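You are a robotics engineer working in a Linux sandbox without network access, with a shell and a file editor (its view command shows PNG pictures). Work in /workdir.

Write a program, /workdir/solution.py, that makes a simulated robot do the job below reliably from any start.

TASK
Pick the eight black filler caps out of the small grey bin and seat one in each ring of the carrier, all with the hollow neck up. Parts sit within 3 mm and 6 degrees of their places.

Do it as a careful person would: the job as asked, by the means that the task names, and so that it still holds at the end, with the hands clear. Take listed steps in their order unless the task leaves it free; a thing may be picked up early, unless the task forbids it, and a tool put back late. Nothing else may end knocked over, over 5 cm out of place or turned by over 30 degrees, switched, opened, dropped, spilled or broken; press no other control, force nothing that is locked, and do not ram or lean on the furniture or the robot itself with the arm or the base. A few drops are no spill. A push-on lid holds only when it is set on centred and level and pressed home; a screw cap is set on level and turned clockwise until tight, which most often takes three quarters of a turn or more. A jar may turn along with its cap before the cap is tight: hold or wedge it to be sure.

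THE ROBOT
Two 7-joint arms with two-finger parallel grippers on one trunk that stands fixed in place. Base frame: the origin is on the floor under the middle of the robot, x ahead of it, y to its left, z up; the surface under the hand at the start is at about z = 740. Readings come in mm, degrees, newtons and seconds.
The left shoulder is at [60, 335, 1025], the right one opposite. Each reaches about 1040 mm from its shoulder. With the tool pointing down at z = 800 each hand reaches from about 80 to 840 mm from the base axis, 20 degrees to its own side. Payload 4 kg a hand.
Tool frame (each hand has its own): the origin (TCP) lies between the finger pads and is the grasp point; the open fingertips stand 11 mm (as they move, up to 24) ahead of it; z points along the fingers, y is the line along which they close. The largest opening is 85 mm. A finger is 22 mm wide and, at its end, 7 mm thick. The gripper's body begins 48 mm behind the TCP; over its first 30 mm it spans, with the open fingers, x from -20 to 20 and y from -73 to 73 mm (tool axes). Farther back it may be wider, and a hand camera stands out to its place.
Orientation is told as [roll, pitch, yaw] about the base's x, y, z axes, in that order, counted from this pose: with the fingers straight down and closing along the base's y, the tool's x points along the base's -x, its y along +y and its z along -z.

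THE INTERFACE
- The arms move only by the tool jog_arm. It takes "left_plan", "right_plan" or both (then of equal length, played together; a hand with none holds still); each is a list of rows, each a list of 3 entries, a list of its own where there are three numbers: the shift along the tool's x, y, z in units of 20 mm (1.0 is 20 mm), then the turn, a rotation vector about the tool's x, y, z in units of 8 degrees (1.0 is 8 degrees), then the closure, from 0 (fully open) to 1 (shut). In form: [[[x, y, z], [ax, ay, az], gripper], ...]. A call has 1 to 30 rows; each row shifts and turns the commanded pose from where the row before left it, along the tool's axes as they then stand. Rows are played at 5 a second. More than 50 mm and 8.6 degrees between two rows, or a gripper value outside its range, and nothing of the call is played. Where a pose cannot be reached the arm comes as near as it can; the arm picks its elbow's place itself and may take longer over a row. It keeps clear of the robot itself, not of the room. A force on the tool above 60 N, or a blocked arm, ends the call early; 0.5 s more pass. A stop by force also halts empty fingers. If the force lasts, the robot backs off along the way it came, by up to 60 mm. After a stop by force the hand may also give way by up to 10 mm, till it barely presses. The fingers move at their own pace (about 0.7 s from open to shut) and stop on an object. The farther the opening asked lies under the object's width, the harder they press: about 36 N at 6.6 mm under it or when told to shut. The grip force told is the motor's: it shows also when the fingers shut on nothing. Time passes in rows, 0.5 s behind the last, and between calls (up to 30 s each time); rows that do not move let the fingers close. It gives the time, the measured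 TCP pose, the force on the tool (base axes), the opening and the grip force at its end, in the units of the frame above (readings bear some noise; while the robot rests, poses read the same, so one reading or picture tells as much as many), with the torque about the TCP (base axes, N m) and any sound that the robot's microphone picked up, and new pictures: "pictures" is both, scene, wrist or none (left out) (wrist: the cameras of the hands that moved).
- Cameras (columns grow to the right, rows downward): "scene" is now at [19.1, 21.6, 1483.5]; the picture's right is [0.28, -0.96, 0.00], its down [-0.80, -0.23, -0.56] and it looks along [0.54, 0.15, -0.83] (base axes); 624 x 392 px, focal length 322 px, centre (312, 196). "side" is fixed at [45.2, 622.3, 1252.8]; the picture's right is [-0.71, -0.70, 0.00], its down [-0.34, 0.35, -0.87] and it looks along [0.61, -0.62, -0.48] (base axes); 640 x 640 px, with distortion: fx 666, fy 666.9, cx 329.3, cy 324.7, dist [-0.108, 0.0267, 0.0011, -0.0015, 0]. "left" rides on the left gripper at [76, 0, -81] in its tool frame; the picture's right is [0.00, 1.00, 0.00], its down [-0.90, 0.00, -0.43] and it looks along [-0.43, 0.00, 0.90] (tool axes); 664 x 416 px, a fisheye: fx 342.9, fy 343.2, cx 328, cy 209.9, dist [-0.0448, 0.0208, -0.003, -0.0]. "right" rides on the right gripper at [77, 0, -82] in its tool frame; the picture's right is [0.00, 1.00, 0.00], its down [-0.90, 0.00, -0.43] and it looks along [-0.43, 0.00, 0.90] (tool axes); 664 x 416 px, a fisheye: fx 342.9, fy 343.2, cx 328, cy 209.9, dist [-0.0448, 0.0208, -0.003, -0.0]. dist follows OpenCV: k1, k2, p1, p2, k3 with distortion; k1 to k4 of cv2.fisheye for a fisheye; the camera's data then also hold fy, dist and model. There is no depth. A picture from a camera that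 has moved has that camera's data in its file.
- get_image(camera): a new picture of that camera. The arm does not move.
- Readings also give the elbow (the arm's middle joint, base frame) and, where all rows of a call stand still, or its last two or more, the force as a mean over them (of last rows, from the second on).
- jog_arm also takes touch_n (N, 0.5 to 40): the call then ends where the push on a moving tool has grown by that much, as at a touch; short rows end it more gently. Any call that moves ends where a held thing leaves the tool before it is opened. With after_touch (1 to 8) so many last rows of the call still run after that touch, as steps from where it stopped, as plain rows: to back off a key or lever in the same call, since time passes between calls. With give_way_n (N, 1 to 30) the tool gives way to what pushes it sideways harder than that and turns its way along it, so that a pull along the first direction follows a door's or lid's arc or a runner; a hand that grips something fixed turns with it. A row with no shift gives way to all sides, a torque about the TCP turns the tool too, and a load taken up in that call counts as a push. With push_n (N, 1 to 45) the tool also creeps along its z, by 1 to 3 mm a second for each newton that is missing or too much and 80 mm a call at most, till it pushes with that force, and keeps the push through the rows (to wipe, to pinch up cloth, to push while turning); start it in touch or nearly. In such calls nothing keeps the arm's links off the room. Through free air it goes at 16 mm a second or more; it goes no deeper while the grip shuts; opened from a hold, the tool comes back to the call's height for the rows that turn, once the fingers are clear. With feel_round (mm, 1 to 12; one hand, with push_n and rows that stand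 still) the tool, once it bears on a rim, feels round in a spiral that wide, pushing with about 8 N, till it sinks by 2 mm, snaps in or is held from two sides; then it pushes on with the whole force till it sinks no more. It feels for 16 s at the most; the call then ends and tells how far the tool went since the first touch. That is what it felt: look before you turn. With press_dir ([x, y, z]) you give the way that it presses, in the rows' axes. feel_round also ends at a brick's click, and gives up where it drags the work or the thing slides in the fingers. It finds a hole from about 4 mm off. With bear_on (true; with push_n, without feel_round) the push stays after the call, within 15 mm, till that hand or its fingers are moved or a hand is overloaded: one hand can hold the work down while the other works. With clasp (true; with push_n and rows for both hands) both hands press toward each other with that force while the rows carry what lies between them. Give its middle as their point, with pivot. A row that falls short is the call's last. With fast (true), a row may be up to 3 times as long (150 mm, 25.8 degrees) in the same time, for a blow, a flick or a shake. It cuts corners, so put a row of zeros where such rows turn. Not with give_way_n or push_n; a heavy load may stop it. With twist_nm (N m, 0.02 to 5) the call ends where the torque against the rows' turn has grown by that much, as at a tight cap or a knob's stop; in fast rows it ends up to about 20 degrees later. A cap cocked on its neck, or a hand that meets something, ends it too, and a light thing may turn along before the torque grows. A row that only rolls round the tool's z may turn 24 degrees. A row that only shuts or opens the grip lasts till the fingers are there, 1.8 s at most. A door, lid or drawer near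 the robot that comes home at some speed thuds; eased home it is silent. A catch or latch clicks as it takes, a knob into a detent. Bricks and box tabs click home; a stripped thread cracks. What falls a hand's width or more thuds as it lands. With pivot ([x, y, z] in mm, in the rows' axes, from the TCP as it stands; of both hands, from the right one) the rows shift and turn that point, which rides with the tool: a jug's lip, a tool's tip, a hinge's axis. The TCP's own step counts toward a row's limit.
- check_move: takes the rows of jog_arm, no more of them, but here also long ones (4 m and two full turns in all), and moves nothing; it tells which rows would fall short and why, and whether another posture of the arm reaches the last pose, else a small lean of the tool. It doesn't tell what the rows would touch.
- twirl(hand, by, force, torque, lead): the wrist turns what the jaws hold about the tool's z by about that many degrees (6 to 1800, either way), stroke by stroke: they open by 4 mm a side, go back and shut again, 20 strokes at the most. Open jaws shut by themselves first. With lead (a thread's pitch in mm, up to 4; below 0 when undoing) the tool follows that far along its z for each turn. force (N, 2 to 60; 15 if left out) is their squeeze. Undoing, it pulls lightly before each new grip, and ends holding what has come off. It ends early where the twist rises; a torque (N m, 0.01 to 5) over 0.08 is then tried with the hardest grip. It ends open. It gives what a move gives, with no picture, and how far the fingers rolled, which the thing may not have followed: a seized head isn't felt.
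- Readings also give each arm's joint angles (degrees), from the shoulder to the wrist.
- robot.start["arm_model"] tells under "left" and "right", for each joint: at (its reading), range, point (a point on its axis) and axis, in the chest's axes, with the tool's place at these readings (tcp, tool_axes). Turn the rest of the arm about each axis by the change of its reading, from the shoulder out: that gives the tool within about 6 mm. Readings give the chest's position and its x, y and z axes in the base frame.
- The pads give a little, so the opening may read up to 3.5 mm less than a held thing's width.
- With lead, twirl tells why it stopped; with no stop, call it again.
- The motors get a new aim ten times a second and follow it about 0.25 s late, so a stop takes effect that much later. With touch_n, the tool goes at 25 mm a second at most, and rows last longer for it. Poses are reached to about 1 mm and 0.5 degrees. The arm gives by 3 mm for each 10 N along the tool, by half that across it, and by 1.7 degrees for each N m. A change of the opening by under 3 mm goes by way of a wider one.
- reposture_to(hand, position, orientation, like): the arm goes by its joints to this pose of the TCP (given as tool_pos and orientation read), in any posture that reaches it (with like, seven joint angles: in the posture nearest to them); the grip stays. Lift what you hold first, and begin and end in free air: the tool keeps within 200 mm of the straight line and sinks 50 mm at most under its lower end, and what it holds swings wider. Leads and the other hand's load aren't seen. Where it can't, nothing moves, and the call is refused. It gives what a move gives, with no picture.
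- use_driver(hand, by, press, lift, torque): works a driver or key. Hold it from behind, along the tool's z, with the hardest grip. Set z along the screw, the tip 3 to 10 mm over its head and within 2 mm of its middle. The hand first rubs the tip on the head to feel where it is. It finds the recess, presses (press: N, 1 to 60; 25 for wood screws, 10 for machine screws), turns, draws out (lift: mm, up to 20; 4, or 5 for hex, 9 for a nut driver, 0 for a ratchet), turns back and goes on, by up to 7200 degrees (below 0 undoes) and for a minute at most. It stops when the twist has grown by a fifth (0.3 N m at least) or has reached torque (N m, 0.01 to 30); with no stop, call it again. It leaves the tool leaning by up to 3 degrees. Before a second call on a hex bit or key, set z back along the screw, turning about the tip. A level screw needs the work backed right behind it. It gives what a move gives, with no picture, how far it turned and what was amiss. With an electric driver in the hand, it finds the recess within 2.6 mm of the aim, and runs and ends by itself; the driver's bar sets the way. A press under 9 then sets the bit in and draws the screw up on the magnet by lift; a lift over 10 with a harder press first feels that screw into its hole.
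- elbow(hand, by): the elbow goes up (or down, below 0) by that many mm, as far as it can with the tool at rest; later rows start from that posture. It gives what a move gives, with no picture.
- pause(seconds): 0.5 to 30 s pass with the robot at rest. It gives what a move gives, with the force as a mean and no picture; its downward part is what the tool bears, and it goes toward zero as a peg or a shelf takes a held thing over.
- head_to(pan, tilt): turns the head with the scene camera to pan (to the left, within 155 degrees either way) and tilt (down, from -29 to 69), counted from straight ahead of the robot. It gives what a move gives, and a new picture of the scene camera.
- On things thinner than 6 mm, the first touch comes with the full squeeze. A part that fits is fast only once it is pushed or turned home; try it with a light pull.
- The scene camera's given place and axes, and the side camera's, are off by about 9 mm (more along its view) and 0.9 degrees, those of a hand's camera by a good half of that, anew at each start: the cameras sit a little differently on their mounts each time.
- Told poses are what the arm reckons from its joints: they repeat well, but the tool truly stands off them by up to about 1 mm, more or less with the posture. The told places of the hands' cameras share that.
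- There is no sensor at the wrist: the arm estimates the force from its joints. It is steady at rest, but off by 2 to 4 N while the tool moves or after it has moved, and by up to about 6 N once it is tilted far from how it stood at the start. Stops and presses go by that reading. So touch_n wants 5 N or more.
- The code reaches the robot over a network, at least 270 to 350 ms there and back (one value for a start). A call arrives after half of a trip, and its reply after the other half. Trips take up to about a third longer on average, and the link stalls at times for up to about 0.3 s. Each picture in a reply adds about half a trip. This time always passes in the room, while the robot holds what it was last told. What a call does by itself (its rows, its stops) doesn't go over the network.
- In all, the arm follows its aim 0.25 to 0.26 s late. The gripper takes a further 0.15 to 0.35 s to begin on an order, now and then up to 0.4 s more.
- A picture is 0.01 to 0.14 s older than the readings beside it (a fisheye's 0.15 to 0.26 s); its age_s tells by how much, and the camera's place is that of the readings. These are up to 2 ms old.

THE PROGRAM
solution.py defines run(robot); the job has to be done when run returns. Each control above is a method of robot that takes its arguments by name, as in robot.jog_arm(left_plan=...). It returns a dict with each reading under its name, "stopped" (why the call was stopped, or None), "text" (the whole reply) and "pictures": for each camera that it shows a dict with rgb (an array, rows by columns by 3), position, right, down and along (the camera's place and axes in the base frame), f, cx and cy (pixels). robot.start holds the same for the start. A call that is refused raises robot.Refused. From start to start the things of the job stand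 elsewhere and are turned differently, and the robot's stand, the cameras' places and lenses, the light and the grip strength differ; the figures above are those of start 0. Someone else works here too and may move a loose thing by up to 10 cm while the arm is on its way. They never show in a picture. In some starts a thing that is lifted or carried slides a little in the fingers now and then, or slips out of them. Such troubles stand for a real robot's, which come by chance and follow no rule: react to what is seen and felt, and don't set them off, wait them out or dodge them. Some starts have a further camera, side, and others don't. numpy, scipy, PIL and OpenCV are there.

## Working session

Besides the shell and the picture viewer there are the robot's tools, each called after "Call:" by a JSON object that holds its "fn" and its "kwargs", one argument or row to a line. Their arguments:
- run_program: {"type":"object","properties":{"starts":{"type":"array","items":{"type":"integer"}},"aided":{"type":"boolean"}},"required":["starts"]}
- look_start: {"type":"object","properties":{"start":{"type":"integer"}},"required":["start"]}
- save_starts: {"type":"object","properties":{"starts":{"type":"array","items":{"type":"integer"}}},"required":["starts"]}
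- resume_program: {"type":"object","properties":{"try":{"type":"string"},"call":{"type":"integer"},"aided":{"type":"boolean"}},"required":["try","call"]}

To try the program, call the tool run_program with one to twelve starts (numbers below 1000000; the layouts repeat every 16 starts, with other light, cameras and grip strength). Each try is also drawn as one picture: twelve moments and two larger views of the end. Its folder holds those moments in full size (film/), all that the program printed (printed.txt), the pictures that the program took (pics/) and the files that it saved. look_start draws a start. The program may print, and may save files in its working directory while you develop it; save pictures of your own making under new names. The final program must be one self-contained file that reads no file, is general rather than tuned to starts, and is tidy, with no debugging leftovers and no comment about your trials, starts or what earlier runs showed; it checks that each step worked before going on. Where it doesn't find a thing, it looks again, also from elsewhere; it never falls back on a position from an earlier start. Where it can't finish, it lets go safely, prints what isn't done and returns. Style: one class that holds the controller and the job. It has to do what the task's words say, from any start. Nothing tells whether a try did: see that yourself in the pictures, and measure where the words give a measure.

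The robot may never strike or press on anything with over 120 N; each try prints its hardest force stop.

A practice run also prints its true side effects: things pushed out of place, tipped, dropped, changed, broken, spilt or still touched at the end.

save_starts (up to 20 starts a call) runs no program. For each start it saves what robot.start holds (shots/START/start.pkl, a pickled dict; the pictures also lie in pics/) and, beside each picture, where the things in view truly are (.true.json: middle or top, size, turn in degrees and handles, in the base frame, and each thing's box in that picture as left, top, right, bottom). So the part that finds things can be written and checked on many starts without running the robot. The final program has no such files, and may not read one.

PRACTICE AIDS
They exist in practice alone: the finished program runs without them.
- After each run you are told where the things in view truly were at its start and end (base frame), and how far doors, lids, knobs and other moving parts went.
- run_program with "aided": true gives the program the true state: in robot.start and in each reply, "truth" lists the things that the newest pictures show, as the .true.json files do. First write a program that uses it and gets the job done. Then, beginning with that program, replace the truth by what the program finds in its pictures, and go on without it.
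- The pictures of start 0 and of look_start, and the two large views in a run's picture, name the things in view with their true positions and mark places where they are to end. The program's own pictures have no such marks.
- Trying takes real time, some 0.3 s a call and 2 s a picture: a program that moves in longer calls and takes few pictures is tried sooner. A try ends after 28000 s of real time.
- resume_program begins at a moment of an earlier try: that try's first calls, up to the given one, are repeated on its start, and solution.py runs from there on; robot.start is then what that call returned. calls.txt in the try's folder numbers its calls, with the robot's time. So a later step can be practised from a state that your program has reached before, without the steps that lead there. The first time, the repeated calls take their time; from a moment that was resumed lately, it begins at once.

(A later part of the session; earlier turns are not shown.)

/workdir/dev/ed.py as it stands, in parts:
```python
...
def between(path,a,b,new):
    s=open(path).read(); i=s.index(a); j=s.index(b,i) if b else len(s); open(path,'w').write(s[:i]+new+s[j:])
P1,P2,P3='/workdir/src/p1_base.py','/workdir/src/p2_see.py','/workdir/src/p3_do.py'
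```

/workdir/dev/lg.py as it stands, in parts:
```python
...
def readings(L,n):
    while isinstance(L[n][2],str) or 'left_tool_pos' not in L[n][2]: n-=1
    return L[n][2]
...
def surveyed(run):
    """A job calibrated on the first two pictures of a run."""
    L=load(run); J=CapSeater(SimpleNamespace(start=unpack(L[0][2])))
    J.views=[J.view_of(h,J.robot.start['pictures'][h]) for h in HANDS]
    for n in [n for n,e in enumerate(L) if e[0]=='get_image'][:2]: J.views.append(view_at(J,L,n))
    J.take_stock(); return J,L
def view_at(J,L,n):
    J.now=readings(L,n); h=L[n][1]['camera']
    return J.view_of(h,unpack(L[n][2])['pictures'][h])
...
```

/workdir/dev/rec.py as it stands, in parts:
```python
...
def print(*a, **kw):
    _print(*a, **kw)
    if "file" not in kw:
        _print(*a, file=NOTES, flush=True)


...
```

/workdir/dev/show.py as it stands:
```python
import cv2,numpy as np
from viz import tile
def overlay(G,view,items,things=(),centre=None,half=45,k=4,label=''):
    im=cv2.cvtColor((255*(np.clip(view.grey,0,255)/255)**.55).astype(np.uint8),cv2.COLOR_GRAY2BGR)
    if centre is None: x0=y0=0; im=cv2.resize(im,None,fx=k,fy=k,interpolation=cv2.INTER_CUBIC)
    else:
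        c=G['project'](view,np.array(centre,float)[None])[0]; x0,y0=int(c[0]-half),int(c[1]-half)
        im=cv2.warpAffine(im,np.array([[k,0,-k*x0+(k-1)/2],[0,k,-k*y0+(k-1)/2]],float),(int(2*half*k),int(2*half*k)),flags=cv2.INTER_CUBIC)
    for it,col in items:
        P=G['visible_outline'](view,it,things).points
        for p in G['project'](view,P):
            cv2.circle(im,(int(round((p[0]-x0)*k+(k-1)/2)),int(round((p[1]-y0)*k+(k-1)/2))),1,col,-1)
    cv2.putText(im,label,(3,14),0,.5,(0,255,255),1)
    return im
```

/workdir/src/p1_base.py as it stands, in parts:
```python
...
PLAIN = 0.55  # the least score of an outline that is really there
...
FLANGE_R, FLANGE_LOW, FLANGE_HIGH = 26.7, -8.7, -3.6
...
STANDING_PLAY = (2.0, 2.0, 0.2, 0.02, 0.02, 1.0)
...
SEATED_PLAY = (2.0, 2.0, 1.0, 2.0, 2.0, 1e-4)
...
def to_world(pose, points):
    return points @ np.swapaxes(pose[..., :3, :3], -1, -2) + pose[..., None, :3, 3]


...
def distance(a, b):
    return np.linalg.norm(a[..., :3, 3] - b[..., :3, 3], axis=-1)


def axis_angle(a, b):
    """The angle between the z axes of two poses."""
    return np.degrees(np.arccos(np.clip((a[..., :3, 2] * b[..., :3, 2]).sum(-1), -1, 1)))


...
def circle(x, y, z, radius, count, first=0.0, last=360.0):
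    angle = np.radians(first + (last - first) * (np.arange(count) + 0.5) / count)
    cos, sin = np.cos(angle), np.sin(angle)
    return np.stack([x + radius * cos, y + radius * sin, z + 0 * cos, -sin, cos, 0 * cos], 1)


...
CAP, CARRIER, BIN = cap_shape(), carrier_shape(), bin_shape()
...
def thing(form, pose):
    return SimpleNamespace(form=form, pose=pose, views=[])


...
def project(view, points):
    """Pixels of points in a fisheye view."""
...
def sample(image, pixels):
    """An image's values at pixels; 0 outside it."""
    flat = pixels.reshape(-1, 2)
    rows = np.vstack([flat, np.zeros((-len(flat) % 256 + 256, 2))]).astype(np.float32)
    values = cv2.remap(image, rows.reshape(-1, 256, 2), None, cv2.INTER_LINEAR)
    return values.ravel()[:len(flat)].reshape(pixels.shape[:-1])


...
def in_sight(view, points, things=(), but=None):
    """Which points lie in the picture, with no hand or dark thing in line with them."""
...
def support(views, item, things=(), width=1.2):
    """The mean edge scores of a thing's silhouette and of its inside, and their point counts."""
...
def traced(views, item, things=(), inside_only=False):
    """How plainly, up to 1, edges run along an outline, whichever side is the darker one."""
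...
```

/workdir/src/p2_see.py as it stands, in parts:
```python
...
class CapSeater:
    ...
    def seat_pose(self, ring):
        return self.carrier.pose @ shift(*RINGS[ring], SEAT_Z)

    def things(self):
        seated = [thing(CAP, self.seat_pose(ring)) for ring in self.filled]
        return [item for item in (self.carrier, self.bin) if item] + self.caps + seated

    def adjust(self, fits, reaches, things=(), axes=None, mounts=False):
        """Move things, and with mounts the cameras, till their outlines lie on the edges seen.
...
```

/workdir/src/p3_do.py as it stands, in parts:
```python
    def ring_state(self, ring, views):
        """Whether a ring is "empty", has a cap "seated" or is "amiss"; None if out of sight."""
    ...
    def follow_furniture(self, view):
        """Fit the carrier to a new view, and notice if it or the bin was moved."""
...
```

```bash
cd /workdir && sed -n 328,340p src/p1_base.py; sed -n 1,270p src/p3_do.py
```

```text
    return (shift(z=grip.contact) @ turn(y=grip.facing + tilt)
            @ shift(aside, 0, grip.depth - np.abs(aside) - fingertip(grip.width)))


def backed_off(tools, length):
    """Tools moved as steeply upward as is possible at right angles to their closing line."""
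    closing = tools[..., :3, 1]
    way = unit((0.0, 0.0, 1.0) - closing * closing[..., 2:])
    return shift(*np.moveaxis(length * way, -1, 0)) @ tools


def thing(form, pose):
    return SimpleNamespace(form=form, pose=pose, views=[])

    def ring_state(self, ring, views):
        """Whether a ring is "empty", has a cap "seated" or is "amiss"; None if out of sight."""
        seat = self.seat_pose(ring)
        cap = thing(CAP, seat)
        others = [item for item in self.things() if distance(item.pose, seat) > 20]
        points = to_world(seat, np.vstack([circle(0, 0, FLANGE_HIGH, r, 12)[:, :3] for r in (5, 12)]))
        views = [view for view in views if distance(view.pose, seat) < 480
                 and (view.pose - seat)[2, 3] > 0.5 * distance(view.pose, seat)
                 and in_sight(view, points).mean() > 0.9]
        if not views:
            return None
        self.adjust([(cap, views, SEATED_PLAY)], (4, 3, 2, 2), others)
        found = support(views, cap, others)
        if found.mouth_count < 25:
            return None
        if found.mouth > 0.5 or traced(views, cap, inside_only=True) > 0.55:
            level = distance(cap.pose, seat) < 2.8 and axis_angle(cap.pose, seat) < 5
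            return "seated" if level else "amiss"
        light = np.concatenate([
            (sample(view.grey, project(view, points)) > 0.3 * np.percentile(view.grey, 80))[
                in_sight(view, points, others)] for view in views])
        if len(light) < 10:
            return None
        return "empty" if light.mean() > 0.6 else "amiss"

    def follow_furniture(self, view):
        """Fit the carrier to a new view, and notice if it or the bin was moved."""
        for item in (self.carrier, self.bin):
            before = item.pose
            if (distance(view.pose, before) > 380
                    or len(visible_outline(view, item, self.things()).points) < 50):
                continue
            if item is self.carrier:
                self.adjust([(item, [view], STANDING_PLAY)], (4, 3, 2, 2), self.things())
            if traced([view], item, self.things()) < PLAIN or distance(before, item.pose) > 4:
                raise RuntimeError("the carrier or the bin is not where it was")

    def measure_hold(self, hand, views):
        """Find how the cap sits in the fingers; gives how far it has slid since it was gripped."""
        hold, things, tool = self.held[hand], self.things(), self.tool(hand)
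        expected = tool @ hold.pose
        cap = thing(CAP, expected)
        for view in views:
            view.held[hand] = cap
        offsets = np.transpose(combinations(np.arange(-12, 13, 1.5), [0], np.arange(-12, 13, 1.5)))
        moves, pivot, ranking = offsets @ tool[:3, :3].T, shift(z=hold.grip.contact), []
        for tilt in range(-40, 41, 5):
            cap.pose = expected @ pivot @ turn(y=tilt) @ np.linalg.inv(pivot)
            scores = np.hstack([edge_score(view, visible_outline(view, cap, things), 1.2, moves)
                                for view in views])
            scores = (scores.sum(1) / (scores.shape[1] + 10) - 0.003 * abs(tilt)
                      - 0.005 * np.linalg.norm(offsets, axis=1))
            ranking.append((scores.max(), shift(*moves[scores.argmax()]) @ cap.pose))
        trials = []
        for pose, play, handicap in ((expected, HELD_PLAY, 0.0),
                                     (max(ranking, key=lambda trial: trial[0])[1], SLID_PLAY, 0.1)):
            cap.pose = pose
            self.adjust([(cap, views, play)], (4, 3, 2, 2), things, axes=tool)
            trials.append((traced(views, cap, things) - handicap, cap.pose))
        score, cap.pose = max(trials, key=lambda trial: trial[0])
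        if score < 0.3:
            cap.pose = expected
            return np.inf
        hold.pose = np.linalg.inv(tool) @ cap.pose
        return distance(hold.pose, hold.gripped) + axis_angle(hold.pose, hold.gripped) / 4

    def survey(self):
        """Look at the whole table from above, and from elsewhere while something is missing."""
        for hand in HANDS:
            self.lift(hand)
        self.views = [] if self.calibrated else [
            self.view_of(hand, self.robot.start["pictures"][hand]) for hand in HANDS]
        for x, y, yaw in LOOKOUTS:
            for hand in HANDS:
                if SIDE[hand] * self.tool(OTHER[hand])[1, 3] > y - 330:
                    self.park(OTHER[hand])
                self.travel(hand, shift(x, SIDE[hand] * y, self.table_z + 280)
                            @ turn(z=SIDE[hand] * (yaw - 180)) @ turn(y=-25) @ turn(z=180)
                            @ POINTING_DOWN)
                self.look(hand)
            self.surveyed = self.take_stock()
            if self.surveyed and len(self.caps) + len(self.filled) + len(self.held) >= len(RINGS):
                break
        if not self.surveyed:
            raise RuntimeError("the carrier and the bin are not found")

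    def take_stock(self):
        """Find all things in the views at hand; tells whether carrier and bin are found."""
        pads = [] if self.calibrated else [self.find_pads(hand) for hand in HANDS]
        if not self.find_furniture(self.views, pads):
            return False
        self.caps, self.filled = [], set()
        self.table_z = self.carrier.pose[2, 3]
        self.bin.pose[2, 3] = self.table_z
        self.table_seen[:], self.other_seen[:] = False, False
        for view in self.views:
            self.map_obstacles(view)
        self.filled = {ring for ring in range(len(RINGS))
                       if self.ring_state(ring, self.views) == "seated"}
        for view in self.views[::-1]:
            self.find_caps(view)
        if pads:
            fits = [(item, self.views, STANDING_PLAY) for item in (self.carrier, self.bin)]
            fits += [(cap, cap.views, LYING_PLAY) for cap in self.caps if len(cap.views) > 1]
            self.adjust(fits + pads, (3, 2, 2), self.things(), mounts=True)
        self.calibrated = True
        return True

    # Planning

    def clearance(self, tools, opening, hold=None, but=None):
        """How far the hand, and a cap in it, keeps from everything known at each of tools."""
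        spheres = hand_spheres(opening)
        if hold:
            spheres = np.vstack([spheres, np.append(hold.pose[:3, 3], FLANGE_R + 2)])
        points, radii = to_world(tools, spheres[:, :3]), spheres[:, 3]
        gaps = points[..., 2] - self.table_z
        low = gaps - radii < 110
        obstacles = [item for item in self.things() if item is not but]
        obstacles += [thing(CARRIER_BASE, self.carrier.pose)] if self.carrier else []
        for item in obstacles:
            form = CAP_BULK if item.form is CAP else item.form
            near = low & (np.linalg.norm(points - item.pose[:3, 3], axis=-1) - radii < form.size + 25)
            gaps[near] = np.minimum(gaps[near], gap_to(form, item.pose, points[near]))
        room = np.where(points[..., 0] > 330, self.free_room[cell_of(points)] - CELL, np.inf)
        return (np.minimum(gaps, room) - radii).min(-1)

    def effort(self, hand, tools):
        """What it costs an arm to take up each of tools; infinite where it cannot."""
        angles, room = postures(self.arms[hand], tools)
        cost = np.abs(angles - self.angles(hand)).max(1) / 150 + np.maximum(20 - room, 0) / 12
        for missed in self.misses:
            alike = np.abs(tools[:, :3, 1] @ missed[:3, 1]) > 0.9
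            cost += 6 * (alike & (distance(tools, missed) < 25))
        other = self.arms[OTHER[hand]]
        parked = np.vstack(arm_points(other, postures(other, self.parking(OTHER[hand]))[0]))
        gaps = cdist(arm_points(self.arms[hand], angles).reshape(-1, 3), parked)
        return np.where((room > 4) & (gaps.reshape(len(tools), -1).min(1) > ARM_GAP), cost, np.inf)

    def parking(self, hand):
        """The poses in which a hand may wait at its own side."""
        return (shift(345, SIDE[hand] * 420, self.table_z + 180)
                @ turn(z=np.array([180, 0])) @ POINTING_DOWN)

    def raised(self, tools):
        return shift(z=np.maximum(self.table_z + TRAVEL_HEIGHT - tools[..., 2, 3], 0)) @ tools

    def open_rings(self):
        """The empty rings of the row that is being filled; the row farther off comes first."""
        rows = sorted((range(4), range(4, 8)), key=lambda row: (
            -len(self.filled & set(row)), -sum(self.seat_pose(ring)[0, 3] for ring in row)))
        for row in rows:
            if not self.filled >= set(row):
                return [ring for ring in row if ring not in self.filled]
        return []

    def seating_tilts(self, hand):
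        """For each tilt of a hold by the neck, whether the hand reaches an open ring with it."""
        seats = np.array([self.seat_pose(ring) for ring in self.open_rings()])
        index, spins, tilts = combinations(range(len(seats)), range(0, 360, 45), NECK.tilts)
        tools = self.raised(seats[index] @ turn(z=spins) @ grasp_pose(NECK, tilts))
        fine = np.isfinite(self.effort(hand, tools)) & (self.clearance(tools, NECK.opening) > 5)
        return {tilt: fine[tilts == tilt].any() for tilt in NECK.tilts}

    def plan_pick(self, caps, hands=HANDS):
        """The cheapest way to take one of caps, or None."""
        seating = {hand: self.seating_tilts(hand) for hand in HANDS}
        best = None
        for cap in caps:
            for grip in (NECK,) if cap.pose[2, 2] > 0.7 else (FLANGE, RIB):
                if best and best.cost < grip.cost + 1:
                    continue
                spins, tilts = combinations(grip.spins, grip.tilts)
                tools = cap.pose @ turn(z=spins) @ grasp_pose(grip, tilts)
                steep = axis_angle(tools, POINTING_DOWN) < 42
                tools, tilts = tools[steep], tilts[steep]
                if len(tools) == 0:
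                    continue
                high = self.raised(backed_off(tools, APPROACH))
                gap = np.min([self.clearance(poses, grip.opening, but=cap)
                              for poses in (tools, backed_off(tools, 20), high)], 0)
                cost = (grip.cost + np.where(gap > 2, np.maximum(9 - gap, 0) ** 2 / 8, np.inf)
                        + (axis_angle(tools, POINTING_DOWN) / 35) ** 2
                        + (np.minimum(np.abs(tilts), 40) / 30) ** 2)
                for hand in hands:
                    if grip is NECK:
                        direct = np.array([seating[hand][tilt] for tilt in tilts])
                    else:
                        direct = any(seating[OTHER[hand]].values())
                    total = cost + self.effort(hand, tools) + self.effort(hand, high) + 5 * (1 - direct)
                    i = total.argmin()
                    if total[i] < (best.cost if best else np.inf):
                        best = SimpleNamespace(
                            cost=total[i], cap=cap, hand=hand, grip=grip, tilt=tilts[i],
                            grasp=np.linalg.inv(cap.pose) @ tools[i], high=high[i])
        return best

    def plan_setting(self, hand, targets, costs):
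        """The index of the best of the poses for the held cap, or None."""
        hold = self.held[hand]
        tools = targets @ np.linalg.inv(hold.pose)
        costs = costs + (axis_angle(tools, POINTING_DOWN) / 35) ** 2
        fine = np.isfinite(costs) & (axis_angle(tools, POINTING_DOWN) < 50)
        if not fine.any():
            return None
        tools, high = tools[fine], self.raised(tools[fine])
        gap = np.minimum(self.clearance(tools, hold.grip.opening),
                         self.clearance(high, hold.grip.opening))
        costs = (costs[fine] + self.effort(hand, tools) + self.effort(hand, high)
                 + np.where(gap > 0.5, 0, np.inf))
        return np.flatnonzero(fine)[costs.argmin()] if np.isfinite(costs.min()) else None

    def plan_handover(self, giver):
        """The giver's tool pose, and the taker's grasp and tilt, for passing a cap on."""
        taker, hold = OTHER[giver], self.held[giver]
        x, y, z, yaw, spin = combinations((420, 480), (-60, 0, 60), (160, 210), (-30, 0, 30),
                                          range(0, 360, 45))
        caps = shift(x, y, self.table_z + z) @ turn(z=yaw) @ turn(90 * SIDE[giver]) @ turn(z=spin)
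        gives = caps @ np.linalg.inv(hold.pose)
        costs = (self.effort(giver, gives) + self.effort(giver, gives @ shift(z=-STANDOFF))
                 + z / 100 - gives[:, 2, 0])
        for poses in (gives, gives @ shift(z=-STANDOFF)):
            costs[self.clearance(poses, hold.grip.opening, hold) < 20] = np.inf
        order = np.argsort(costs)[:80]
        seating, plans = self.seating_tilts(taker), []
        for cross, tilt in zip(*combinations((-90, 90), (-20, 0, 20))):
            grasp = turn(z=cross) @ grasp_pose(NECK, tilt)
            own = hand_spheres(hold.grip.opening)
            other = hand_spheres(NECK.opening)
            apart = cdist(own[:, :3], to_world(hold.pose @ grasp, other[:, :3]))
            if (apart - own[:, 3:] - other[:, 3]).min() < 5:
                continue
            total = costs[order] + (tilt / 30) ** 2 + 5 * (not seating[tilt])
            for poses in (caps[order] @ grasp, caps[order] @ shift(z=STANDOFF) @ grasp):
                total = total + self.effort(taker, poses)
                total[self.clearance(poses, NECK.opening) < 20] = np.inf
            plans.append((total.min(), gives[order[total.argmin()]], grasp, tilt))
        plans = [plan for plan in plans if np.isfinite(plan[0])]
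        return min(plans, key=lambda plan: plan[0])[1:] if plans else None

    def route(self, hand, start, goal, depth=3):
        """Joint angles to pass, goal included, so that the hand stays high and clear."""
        arm, angles = self.arms[hand], np.linspace(start, goal, 17)
        tools = forward(arm, angles)[0]
        line = np.linspace(tools[0], tools[-1], 17)
        gaps = self.clearance(tools, self.opening(hand), self.held.get(hand))
        if (line[:, 2, 3].min() - tools[:, 2, 3].min() < 35 and distance(tools, line).max() < 120
                and gaps.min() > min(12, gaps[0] - 2, gaps[-1] - 2)):
            return [goal]
        middle = tools[8].copy()
        middle[:3, 3] = line[8, :3, 3] + (-30, 0, 15)
        via = inverse(arm, middle[None], angles[8:9], 8)[0][0]
        if depth == 0 or joint_room(arm, via) < 0:
            raise RuntimeError(f"no free way for the {hand} hand")
        return self.route(hand, start, via, depth - 1) + self.route(hand, via, goal, depth - 1)

    # Moving

    def take(self, reply):
        """Keep a reply's readings, and notice a cap that has left the fingers."""
        self.now = reply
        for hand, hold in list(self.held.items()):
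            if self.opening(hand) < max(hold.grip.width - 7, 2):
                del self.held[hand]
                raise RuntimeError(f"a cap slipped out of the {hand} hand")

    def glide(self, hand, *goals, step=45.0, **guard):
        """Move along straight lines; gives how far from the last goal the tool ends."""
        pose, rows = self.tool(hand), []
```

```bash
cd /workdir && sed -n 270,520p src/p3_do.py; cat dev/rec.py; cat dev/build.sh; cat dev/ed.py
```

```text
        pose, rows = self.tool(hand), []
        for goal in goals:
            for each in straight_path(pose, goal, step):
                rows.append([(to_local(pose, each[:3, 3]) / 20).tolist(),
                             (turn_between(pose, each) / 8).tolist(), self.closure[hand]])
                pose = each
        for first in range(0, len(rows), 30):
            self.take(self.robot.jog_arm(**{hand + "_plan": rows[first:first + 30]}, **guard,
                                         pictures="none"))
            if self.now["stopped"]:
                break
        return distance(self.tool(hand), pose)

    def set_opening(self, hand, opening):
        self.closure[hand] = 1 - opening / FULL_OPENING
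        self.glide(hand, self.tool(hand))

    def lift(self, hand):
        tool = self.tool(hand)
        if distance(tool, self.raised(tool)) > 8:
            self.glide(hand, self.raised(tool), step=25.0)

    def travel(self, hand, goal):
        """Go to a pose in free air, elbow up."""
        arm = self.arms[hand]
        (angles,), (room,) = postures(arm, goal[None])
        if room < 0:
            raise RuntimeError(f"the {hand} hand cannot reach where it is to go")
        self.lift(hand)
        self.misses.append(goal)
        if np.abs(angles - self.angles(hand)).max() < 25 and distance(self.tool(hand), goal) < 60:
            self.glide(hand, goal)
        else:
            for via in self.route(hand, self.angles(hand), angles):
                pose = goal if via is angles else forward(arm, via[None])[0][0]
                self.take(self.robot.reposture_to(
                    hand=hand, position=pose[:3, 3].tolist(),
                    orientation=roll_pitch_yaw(pose).tolist(), like=via.tolist()))
                if self.now["stopped"]:
                    break
        if distance(self.tool(hand), goal) > 4:
            raise RuntimeError(f"the {hand} hand stopped on its way")
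        self.misses.pop()

    def park(self, hand):
        poses = self.parking(hand)
        if distance(self.tool(hand), poses[0]) > 30:
            self.travel(hand, poses[self.effort(hand, poses).argmin()])

    # The steps of the job

    def grasp(self, hand, grip, tilt):
        """Shut the fingers; the cap is held if they stop at the right width."""
        self.set_opening(hand, 0.0)
        if not max(grip.width - 4, 2) < self.opening(hand) < grip.width + 2.5:
            self.set_opening(hand, max(grip.opening, min(self.opening(hand) + 8, FULL_OPENING)))
            raise RuntimeError(f"the {hand} hand did not get hold of the cap")
        pose = np.linalg.inv(grasp_pose(grip, tilt))
        self.held[hand] = SimpleNamespace(grip=grip, pose=pose, gripped=pose)

    def release(self, hand):
        self.set_opening(hand, self.held.pop(hand).grip.opening)

    def look_at(self, hand, cap):
        """Look again at a cap and its surroundings; gives the cap as now seen, or None."""
        view = self.look(hand)
        self.follow_furniture(view)
        self.find_caps(view)
        near = [each for each in self.caps if distance(each.pose, cap.pose) < 33]
        if near and traced([view], near[0], self.things()) > PLAIN:
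            return self.learn_cap(near[0].pose[:3, 3], near) or near[0]
        self.caps = [each for each in self.caps if distance(each.pose, cap.pose) >= 33]
        return None

    def pick(self):
        """Take a loose cap, unless the looks on the way call for another plan."""
        plan = self.plan_pick(self.caps)
        if plan is None:
            raise RuntimeError("no loose cap is found within reach")
        hand, first = plan.hand, plan
        self.park(OTHER[hand])
        self.travel(hand, plan.high)
        self.set_opening(hand, plan.grip.opening)
        cap = self.look_at(hand, plan.cap)
        plan = self.plan_pick([cap], [hand]) if cap else None
        if plan is None:
            return self.misses.append(first.high)
        if plan.grip is not first.grip:
            self.set_opening(hand, plan.grip.opening)
        if np.linalg.norm(turn_between(self.tool(hand), plan.high)) > 20:
            self.travel(hand, plan.high)
        self.misses.append(cap.pose @ plan.grasp)
        self.glide(hand, plan.high, backed_off(cap.pose @ plan.grasp, APPROACH), step=25.0)
        seen = self.look_at(hand, cap)
        if seen is None or distance(seen.pose, cap.pose) > 6 or axis_angle(seen.pose, cap.pose) > 12:
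            return self.lift(hand)
        tool = aligned(seen.pose, cap.pose) @ plan.grasp
        if self.glide(hand, backed_off(tool, 35), tool, step=5.0, touch_n=10.0) > 3:
            raise RuntimeError("the fingers met something on the way to a cap")
        self.grasp(hand, plan.grip, plan.tilt)
        self.misses.pop()
        self.caps = [each for each in self.caps if each is not seen]
        self.glide(hand, self.raised(self.tool(hand)), step=20.0)

    def turn_over(self, giver):
        """Pass the cap to the other hand, which takes it by the neck."""
        taker = OTHER[giver]
        self.measure_hold(giver, [self.look(giver)])
        plan = self.plan_handover(giver)
        if plan is None:
            return self.put_down(giver)
        give, grasp, tilt = plan
        self.set_opening(taker, NECK.opening)
        self.travel(giver, give)
        self.travel(taker, give @ self.held[giver].pose @ shift(z=STANDOFF) @ grasp)
        back = {giver: self.tool(giver) @ shift(z=-STANDOFF), taker: self.tool(taker)}
        try:
            if np.isinf(self.measure_hold(giver, [self.look(hand) for hand in HANDS])):
                raise RuntimeError("the cap that is to be passed on is not plainly seen")
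            cap = self.tool(giver) @ self.held[giver].pose
            if self.glide(taker, cap @ shift(z=40) @ grasp, cap @ grasp, step=5.0, touch_n=10.0) > 3:
                raise RuntimeError("the hands touched in passing a cap")
            self.grasp(taker, NECK, tilt)
        except RuntimeError:
            self.glide(taker, back[taker], step=20.0)
            self.park(taker)
            raise
        self.release(giver)
        try:
            self.glide(giver, back[giver], step=20.0)
        finally:
            self.park(giver)

    def seat(self, hand):
        """Set the cap into an open ring; tells if it is done, or if a new grip is needed."""
        rings, spins = combinations(self.open_rings(), range(0, 360, 15))
        seats = np.array([self.seat_pose(ring) for ring in rings])
        from_other = np.linalg.norm(seats[:, :3, 3] - self.arms[OTHER[hand]].points[1], axis=1)
        best = self.plan_setting(hand, seats @ turn(z=spins), -from_other / 100)
        if best is None:
            return False
        ring, spin = rings[best], spins[best]

        def tool_at(height):
            return (self.seat_pose(ring) @ shift(z=height) @ turn(z=spin)
                    @ np.linalg.inv(self.held[hand].pose))

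        def hold_is_good():
            view = self.look(hand)
            slide = self.measure_hold(hand, [view])
            self.follow_furniture(view)
            return slide < 2 + 3 * self.regrips

        self.park(OTHER[hand])
        self.travel(hand, self.raised(tool_at(0)))
        if not hold_is_good():
            return False
        self.glide(hand, tool_at(24), step=20.0)
        if not hold_is_good():
            return False
        if self.glide(hand, tool_at(15), tool_at(-0.7), step=2.5, touch_n=9.0) > 3:
            self.misses.append(tool_at(0))
            return False
        self.release(hand)
        self.glide(hand, self.raised(self.tool(hand)), step=25.0)
        if self.ring_state(ring, [self.look(hand)]) != "seated":
            raise RuntimeError("a cap is not seen to sit in its ring")
        self.filled.add(ring)
        self.regrips = 0
        return True

    def put_down(self, hand):
        """Set the held cap on a free part of the table that both hands reach well."""
        x, y = combinations(range(340, 660, 30), range(-300, 301, 30))
        places = shift(x, y, self.table_z)
        room = self.free_room[cell_of(places[:, :3, 3])]
        for item in self.things() + [thing(CARRIER_BASE, self.carrier.pose)]:
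            room = np.minimum(room, gap_to(item.form, item.pose, places[:, :3, 3] + (0, 0, 20)))
        costs = np.hypot(x - 480, y) / 100 + np.where(room > 45, np.maximum(85 - room, 0) / 10, np.inf)
        index, rest, yaw = combinations(np.argsort(costs)[:4], range(4), range(0, 360, 30))
        lean, height = np.array([(0, CAP_END), (180, CAP_END), RESTS[2][:2], (-RESTS[2][0], RESTS[2][1])])[rest].T
        targets = places[index] @ shift(z=height) @ turn(z=yaw) @ turn(y=lean)
        best = self.plan_setting(hand, targets, costs[index] + 3 * (rest > 1))
        if best is None:
            raise RuntimeError("there is no place to put the cap down")
        self.park(OTHER[hand])
        self.travel(hand, self.raised(targets[best] @ np.linalg.inv(self.held[hand].pose)))
        self.measure_hold(hand, [self.look(hand)])
        tool = targets[best] @ np.linalg.inv(self.held[hand].pose)
        self.glide(hand, shift(z=20) @ tool, step=25.0)
        self.glide(hand, shift(z=-3) @ tool, step=2.5, touch_n=8.0)
        self.release(hand)
        self.regrips += 1
        self.glide(hand, self.raised(self.tool(hand)), step=25.0)
        self.views = []
        self.find_caps(self.look(hand))

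    def step(self):
        """Do what is next; tells whether the job is done."""
        if not self.surveyed:
            self.survey()
            return len(self.filled) == len(RINGS) and not self.held
        if self.held:
            hand = next(iter(self.held))
            if self.held[hand].grip is not NECK:
                self.turn_over(hand)
            elif not self.seat(hand):
                self.put_down(hand)
        elif self.caps and len(self.filled) < len(RINGS):
            self.pick()
        else:
            self.surveyed = False
        return False

    def give_up(self):
        """Put down what is held, and clear the hands away."""
        for action in (self.put_down, self.park):
            for hand in HANDS:
                try:
                    if hand in self.held or action == self.park:
                        action(hand)
                except (RuntimeError, self.robot.Refused) as trouble:
                    print(f"In clearing the {hand} hand away: {trouble}.")
        print(f"Not done: {len(RINGS) - len(self.filled)} rings are not seen to hold a cap.")

    def work(self):
        troubles = 0
        for _ in range(60):
            try:
                if self.step():
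                    return
            except (RuntimeError, self.robot.Refused) as trouble:
                print(f"Looking again: {trouble}.")
                self.surveyed, troubles = False, troubles + 1
                if troubles > MOST_TROUBLES:
                    break
        self.give_up()


def run(robot):
    CapSeater(robot).work()


# ---- development only ----
import pickle, time, traceback
np.set_printoptions(precision=1, suppress=True, linewidth=200)


NOTES = open("notes.txt", "w")
_print = print


def print(*a, **kw):
    _print(*a, **kw)
    if "file" not in kw:
        _print(*a, file=NOTES, flush=True)


class Recorder:
    def __init__(self, robot):
        self.robot, self.start, self.Refused, self.marks = robot, robot.start, robot.Refused, []
        self.log, self.truth, self.n = [("start", {}, self.pack(robot.start))], robot.start.get("truth"), 0

    def pack(self, reply):
        reply = dict(reply)
        reply["pictures"] = {k: dict(p, rgb=cv2.imencode(".png", np.asarray(p["rgb"]))[1].tobytes())
                             for k, p in (reply.get("pictures") or {}).items() if k in HANDS}
        return reply

    def __getattr__(self, name):
        def call(**kw):
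            self.n += 1
            try:
                reply = getattr(self.robot, name)(**kw)
            except self.Refused as e:
                self.log.append((name, kw, str(e)))
                print(f"   #{self.n} REFUSED {name} {str(e)[:300]}")
                raise
            self.log.append((name, kw, self.pack(reply)))
            if reply.get("truth") and reply.get("pictures"):
                self.truth = reply["truth"]
            extra = [l for l in reply["text"].split("\n") if not l.startswith(("left_", "right_", "t:", "chest", "head", "left joints", "right joints", "truth")) and name != "get_image"]
            if reply["stopped"] or extra:
                print(f"   #{self.n} {name} {' | '.join(extra)[:90]}")
            return reply
        return call


class Dev(CapSeater):
    def say(self, *a):
        print(f"[{self.now['t']:.0f}s #{self.robot.n}]", *a, file=NOTES, flush=True)

    def nearest(self, pose, name="black filler cap"):
        ts = [t for t in self.robot.truth or [] if t["name"] == name]
        if not ts:
            return "no truth"
        t = min(ts, key=lambda t: np.linalg.norm(np.array(t["centre"]) - pose[:3, 3]))
        if name != "black filler cap":
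            return f"err {(pose[:3, 3] - t['centre'])[:2]}"
        return f"err {pose[:3, 3] - t['centre']} tilt {180 - axis_angle(pose, shift()):.0f}/{t['tilt']}"

    def survey(self):
        super().survey()
        self.say("survey: filled", sorted(map(int, self.filled)), "table", round(self.table_z, 1), "carrier", self.carrier.pose[:3, 3], "bin", self.bin.pose[:3, 3],
                 "caps", [(*map(int, c.pose[:3, 3]), int(axis_angle(c.pose, shift()))) for c in self.caps])

    def plan_pick(self, caps, hands=HANDS):
        p = super().plan_pick(caps, hands)
        self.say("plan", *((p.hand, p.grip.width, "tilt", p.tilt, "cost", round(p.cost, 1), p.cap.pose[:3, 3]) if p else ("none",)))
        return p

    def look_at(self, hand, cap):
        c = super().look_at(hand, cap)
        self.say("  look_at", *((self.nearest(c.pose), len(c.views), "views; caps", len(self.caps)) if c else ("gone",)))
        return c

    def measure_hold(self, hand, views):
        before = self.held[hand].pose
        self.robot.marks.append((self.robot.n, hand, self.held[hand].grip.width, before, self.mounts[hand], [(i.pose, i.form is CAP) for i in self.things()]))
        slide = super().measure_hold(hand, views)
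        after = self.held[hand].pose
        self.say("  hold" if slide < 1.5 else "  HOLD", f"{slide:.1f}", (after - self.held[hand].gripped)[:3, 3], turn_between(self.held[hand].gripped, after)[1].round(1), "traced", [round(float(traced([v], v.held[hand], self.things())), 2) for v in views], self.nearest(self.tool(hand) @ after))
        return slide

    def grasp(self, hand, grip, tilt):
        try:
            super().grasp(hand, grip, tilt)
        finally:
            self.say("  grasp", hand, self.opening(hand), "F", self.now[hand + "_force"])

    def release(self, hand):
        self.say("  release", hand, "F", self.now[hand + "_force"], "cap at", (self.tool(hand) @ self.held[hand].pose)[:3, 3], "carrier", self.nearest(self.carrier.pose, "ring carrier"))
        super().release(hand)

    def ring_state(self, ring, views):
        s = super().ring_state(ring, views)
        if len(views) == 1 or s not in ("empty", "seated"):
            self.say("  ring", ring, s, self.nearest(self.seat_pose(ring)))
        return s

    def turn_over(self, hand):
        self.say("turn_over", hand)
        super().turn_over(hand)

    def put_down(self, hand):
        self.say("put_down", hand)
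        super().put_down(hand)

    def seat(self, hand):
        self.say("seat", hand)
        return super().seat(hand)


def run(robot):
    rec = Recorder(robot)
    t0 = time.process_time()
    try:
        job = Dev(rec)
        job.work()
        print("end: t", job.now["t"], "calls", rec.n, "cpu", round(time.process_time() - t0), "filled", len(job.filled))
    except Exception:
        print(traceback.format_exc())
    pickle.dump(rec.log, open("log.pkl", "wb"))
    pickle.dump(rec.marks, open("marks.pkl", "wb"))
#!/bin/bash
cd /workdir
if [ "$1" = final ]; then cat src/p1_base.py src/p2_see.py src/p3_do.py > solution.py
else cat src/p1_base.py src/p2_see.py src/p3_do.py dev/rec.py > solution.py; fi
python3 -c "import ast;ast.parse(open('solution.py').read())" && wc -l solution.py
def sub(path, old, new, count=1):
    s=open(path).read(); assert s.count(old)>=1,(path,old); open(path,'w').write(s.replace(old,new,count))
def between(path,a,b,new):
    s=open(path).read(); i=s.index(a); j=s.index(b,i) if b else len(s); open(path,'w').write(s[:i]+new+s[j:])
P1,P2,P3='/workdir/src/p1_base.py','/workdir/src/p2_see.py','/workdir/src/p3_do.py'
```

```bash
cd /workdir && cat dev/lg.py; cat dev/t_resurvey.py; ls; ls tries* 2>/dev/null | head -50
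```

```text
import sys,time,pickle,glob,numpy as np,cv2
sys.path.insert(0,'/workdir/dev')
np.set_printoptions(precision=1,suppress=True,linewidth=190)
exec(''.join(open('/workdir/src/'+f).read() for f in ('p1_base.py','p2_see.py','p3_do.py')))
def unpack(r):
    r=dict(r); r['pictures']={k:dict(p,rgb=cv2.imdecode(np.frombuffer(p['rgb'],np.uint8),1)) for k,p in r['pictures'].items()}; return r
def load(run): return pickle.load(open(f'/workdir/runs/{run}/log.pkl','rb'))
def readings(L,n):
    while isinstance(L[n][2],str) or 'left_tool_pos' not in L[n][2]: n-=1
    return L[n][2]
def true_cap(t):
    c=np.array(t['centre'],float)
    return shift(*c)@turn(z=t['yaw'])@turn(t['tilt']-180)
import show
from viz import tile
class Stop(BaseException): pass
class Replay:
    """Gives the recorded replies in order, whatever is asked; stops after call n."""
    Refused=type('Refused',(Exception,),{})
    def __init__(s,L,n): s.L,s.i,s.n=L,0,n; s.start=unpack(L[0][2])
    def __getattr__(s,name):
        def call(**kw):
            if s.i>=s.n or s.i+1>=len(s.L) or s.L[s.i+1][0]!=name: raise Stop(f'{s.i} {name}')
            s.i+=1; r=s.L[s.i][2]
            if isinstance(r,str): raise s.Refused(r)
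            return unpack(r)
        return call
def surveyed(run):
    """A job calibrated on the first two pictures of a run."""
    L=load(run); J=CapSeater(SimpleNamespace(start=unpack(L[0][2])))
    J.views=[J.view_of(h,J.robot.start['pictures'][h]) for h in HANDS]
    for n in [n for n,e in enumerate(L) if e[0]=='get_image'][:2]: J.views.append(view_at(J,L,n))
    J.take_stock(); return J,L
def view_at(J,L,n):
    J.now=readings(L,n); h=L[n][1]['camera']
    return J.view_of(h,unpack(L[n][2])['pictures'][h])
def truth_caps(L,n): return [t for t in L[n][2]['truth'] if 'cap' in t['name']]
G=globals()
exec(open('/workdir/dev/lg.py').read())
for run in sys.argv[1:]:
    J,L=surveyed(run); C=J.carrier.pose
    ns=[n for n,e in enumerate(L) if e[0]=='get_image' and readings(L,n)[e[1]['camera']+'_tool_pos'][2]>1010][2:]
    st=[i for i,n in enumerate(ns) if L[n][1]['camera']=='left' and abs(readings(L,n)['left_tool_pos'][0]-610)<5]
    for i in st[:3]:
        J.views=[]
        for k in range(0,6,2):
            if i+k+1>=len(ns) or (k and i+k in st): break
            J.views+=[view_at(J,L,n) for n in ns[i+k:i+k+2]]; t=time.time(); ok=J.take_stock()
            print(run,ns[i+k],ok,(J.carrier.pose-C)[:3,3],J.bin.pose[:3,3],[(J.ring_state(r,J.views) or '-')[0] for r in range(8)],[c.pose[:3,3] for c in J.caps],'%.2f %.2f'%tuple(traced(J.views,i,J.things()) for i in (J.carrier,J.bin)),'t%.0f'%(time.time()-t))
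dev
pics
runs
shots
solution.py
src
start0
v
```

```bash
cd /workdir && cp -r src src_008b && cat > /tmp/e1.py <<'EOF'
exec(open('/workdir/dev/ed.py').read())
between(P3,"    def ring_state(self, ring, views):","    def follow_furniture(self, view):",'''    def all_but_ring(self, ring):
        return [item for item in self.things() if distance(item.pose, self.seat_pose(ring)) > 20]

    def ring_empty(self, ring, views):
        """Whether light ground is plainly seen through a ring."""
        seat, others = self.seat_pose(ring), self.all_but_ring(ring)
        points = to_world(seat, np.vstack([circle(0, 0, FLANGE_HIGH, r, 12) for r in (5, 12)])[:, :3])
        light = []
        for view in views:
            if distance(view.pose, seat) < 520:
                levels = sample(view.grey, project(view, points[in_sight(view, points, others)]))
                light += list(levels > 0.3 * np.percentile(view.grey, 80))
        return len(light) >= 10 and np.mean(light) > 0.6

    def cap_seated(self, ring, view):
        """Whether a view from close by shows a cap that sits level in a ring, neck up."""
        seat, others = self.seat_pose(ring), self.all_but_ring(ring)
        cap = thing(CAP, seat)
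        self.adjust([(cap, [view], SEATED_PLAY)], (4, 3, 2, 2), others)
        found = support([view], cap, others)
        return (found.mouth_count >= 25 and distance(cap.pose, seat) < 2.8
                and axis_angle(cap.pose, seat) < 5
                and (found.mouth > 0.5 or traced([view], cap, inside_only=True) > PLAIN))

''')
EOF
python3 /tmp/e1.py; cat > dev/t_ring.py <<'EOF'
exec(open('/workdir/dev/lg.py').read())
# post-release views
for run in sys.argv[1:]:
    J,L=surveyed(run)
    import re
    notes=open(f'runs/{run}/notes.txt').read()
    for m in re.finditer(r'#(\d+)\]\s+ring (\d) (\w+) (.*)',notes):
        n,ring=int(m[1]),int(m[2])
        if L[n][0]!='get_image' or readings(L,n)[L[n][1]['camera']+'_tool_pos'][2]>950: continue
        v=view_at(J,L,n)
        J.adjust([(J.carrier,[v],STANDING_PLAY)],(4,3,2,2),J.things()+[thing(CAP,J.seat_pose(ring))])
        seat,others=J.seat_pose(ring),J.all_but_ring(ring)
        cap=thing(CAP,seat); J.adjust([(cap,[v],SEATED_PLAY)],(4,3,2,2),others); f=support([v],cap,others)
        print(run[4:],n,ring,m[3][:4],m[4],'| d %.1f a %.1f rim %.2f(%d) mouth %.2f(%d) tr_in %.2f tr %.2f'%(distance(cap.pose,seat),axis_angle(cap.pose,seat),f.rim,f.count,f.mouth,f.mouth_count,traced([v],cap,inside_only=True),traced([v],cap,others)),J.cap_seated(ring,v),J.ring_empty(ring,[v]))
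        if m[3]=='seated': J.filled.add(ring)
EOF
python3 dev/t_ring.py 008_start0 008_start1 008_start6 008_start9
```

```text
Traceback (most recent call last):
  File "/workdir/dev/t_ring.py", line 4, in <module>
    J,L=surveyed(run)
        ~~~~~~~~^^^^^
  File "<string>", line 33, in surveyed
  File "<string>", line 986, in take_stock
AttributeError: 'CapSeater' object has no attribute 'ring_state'
```

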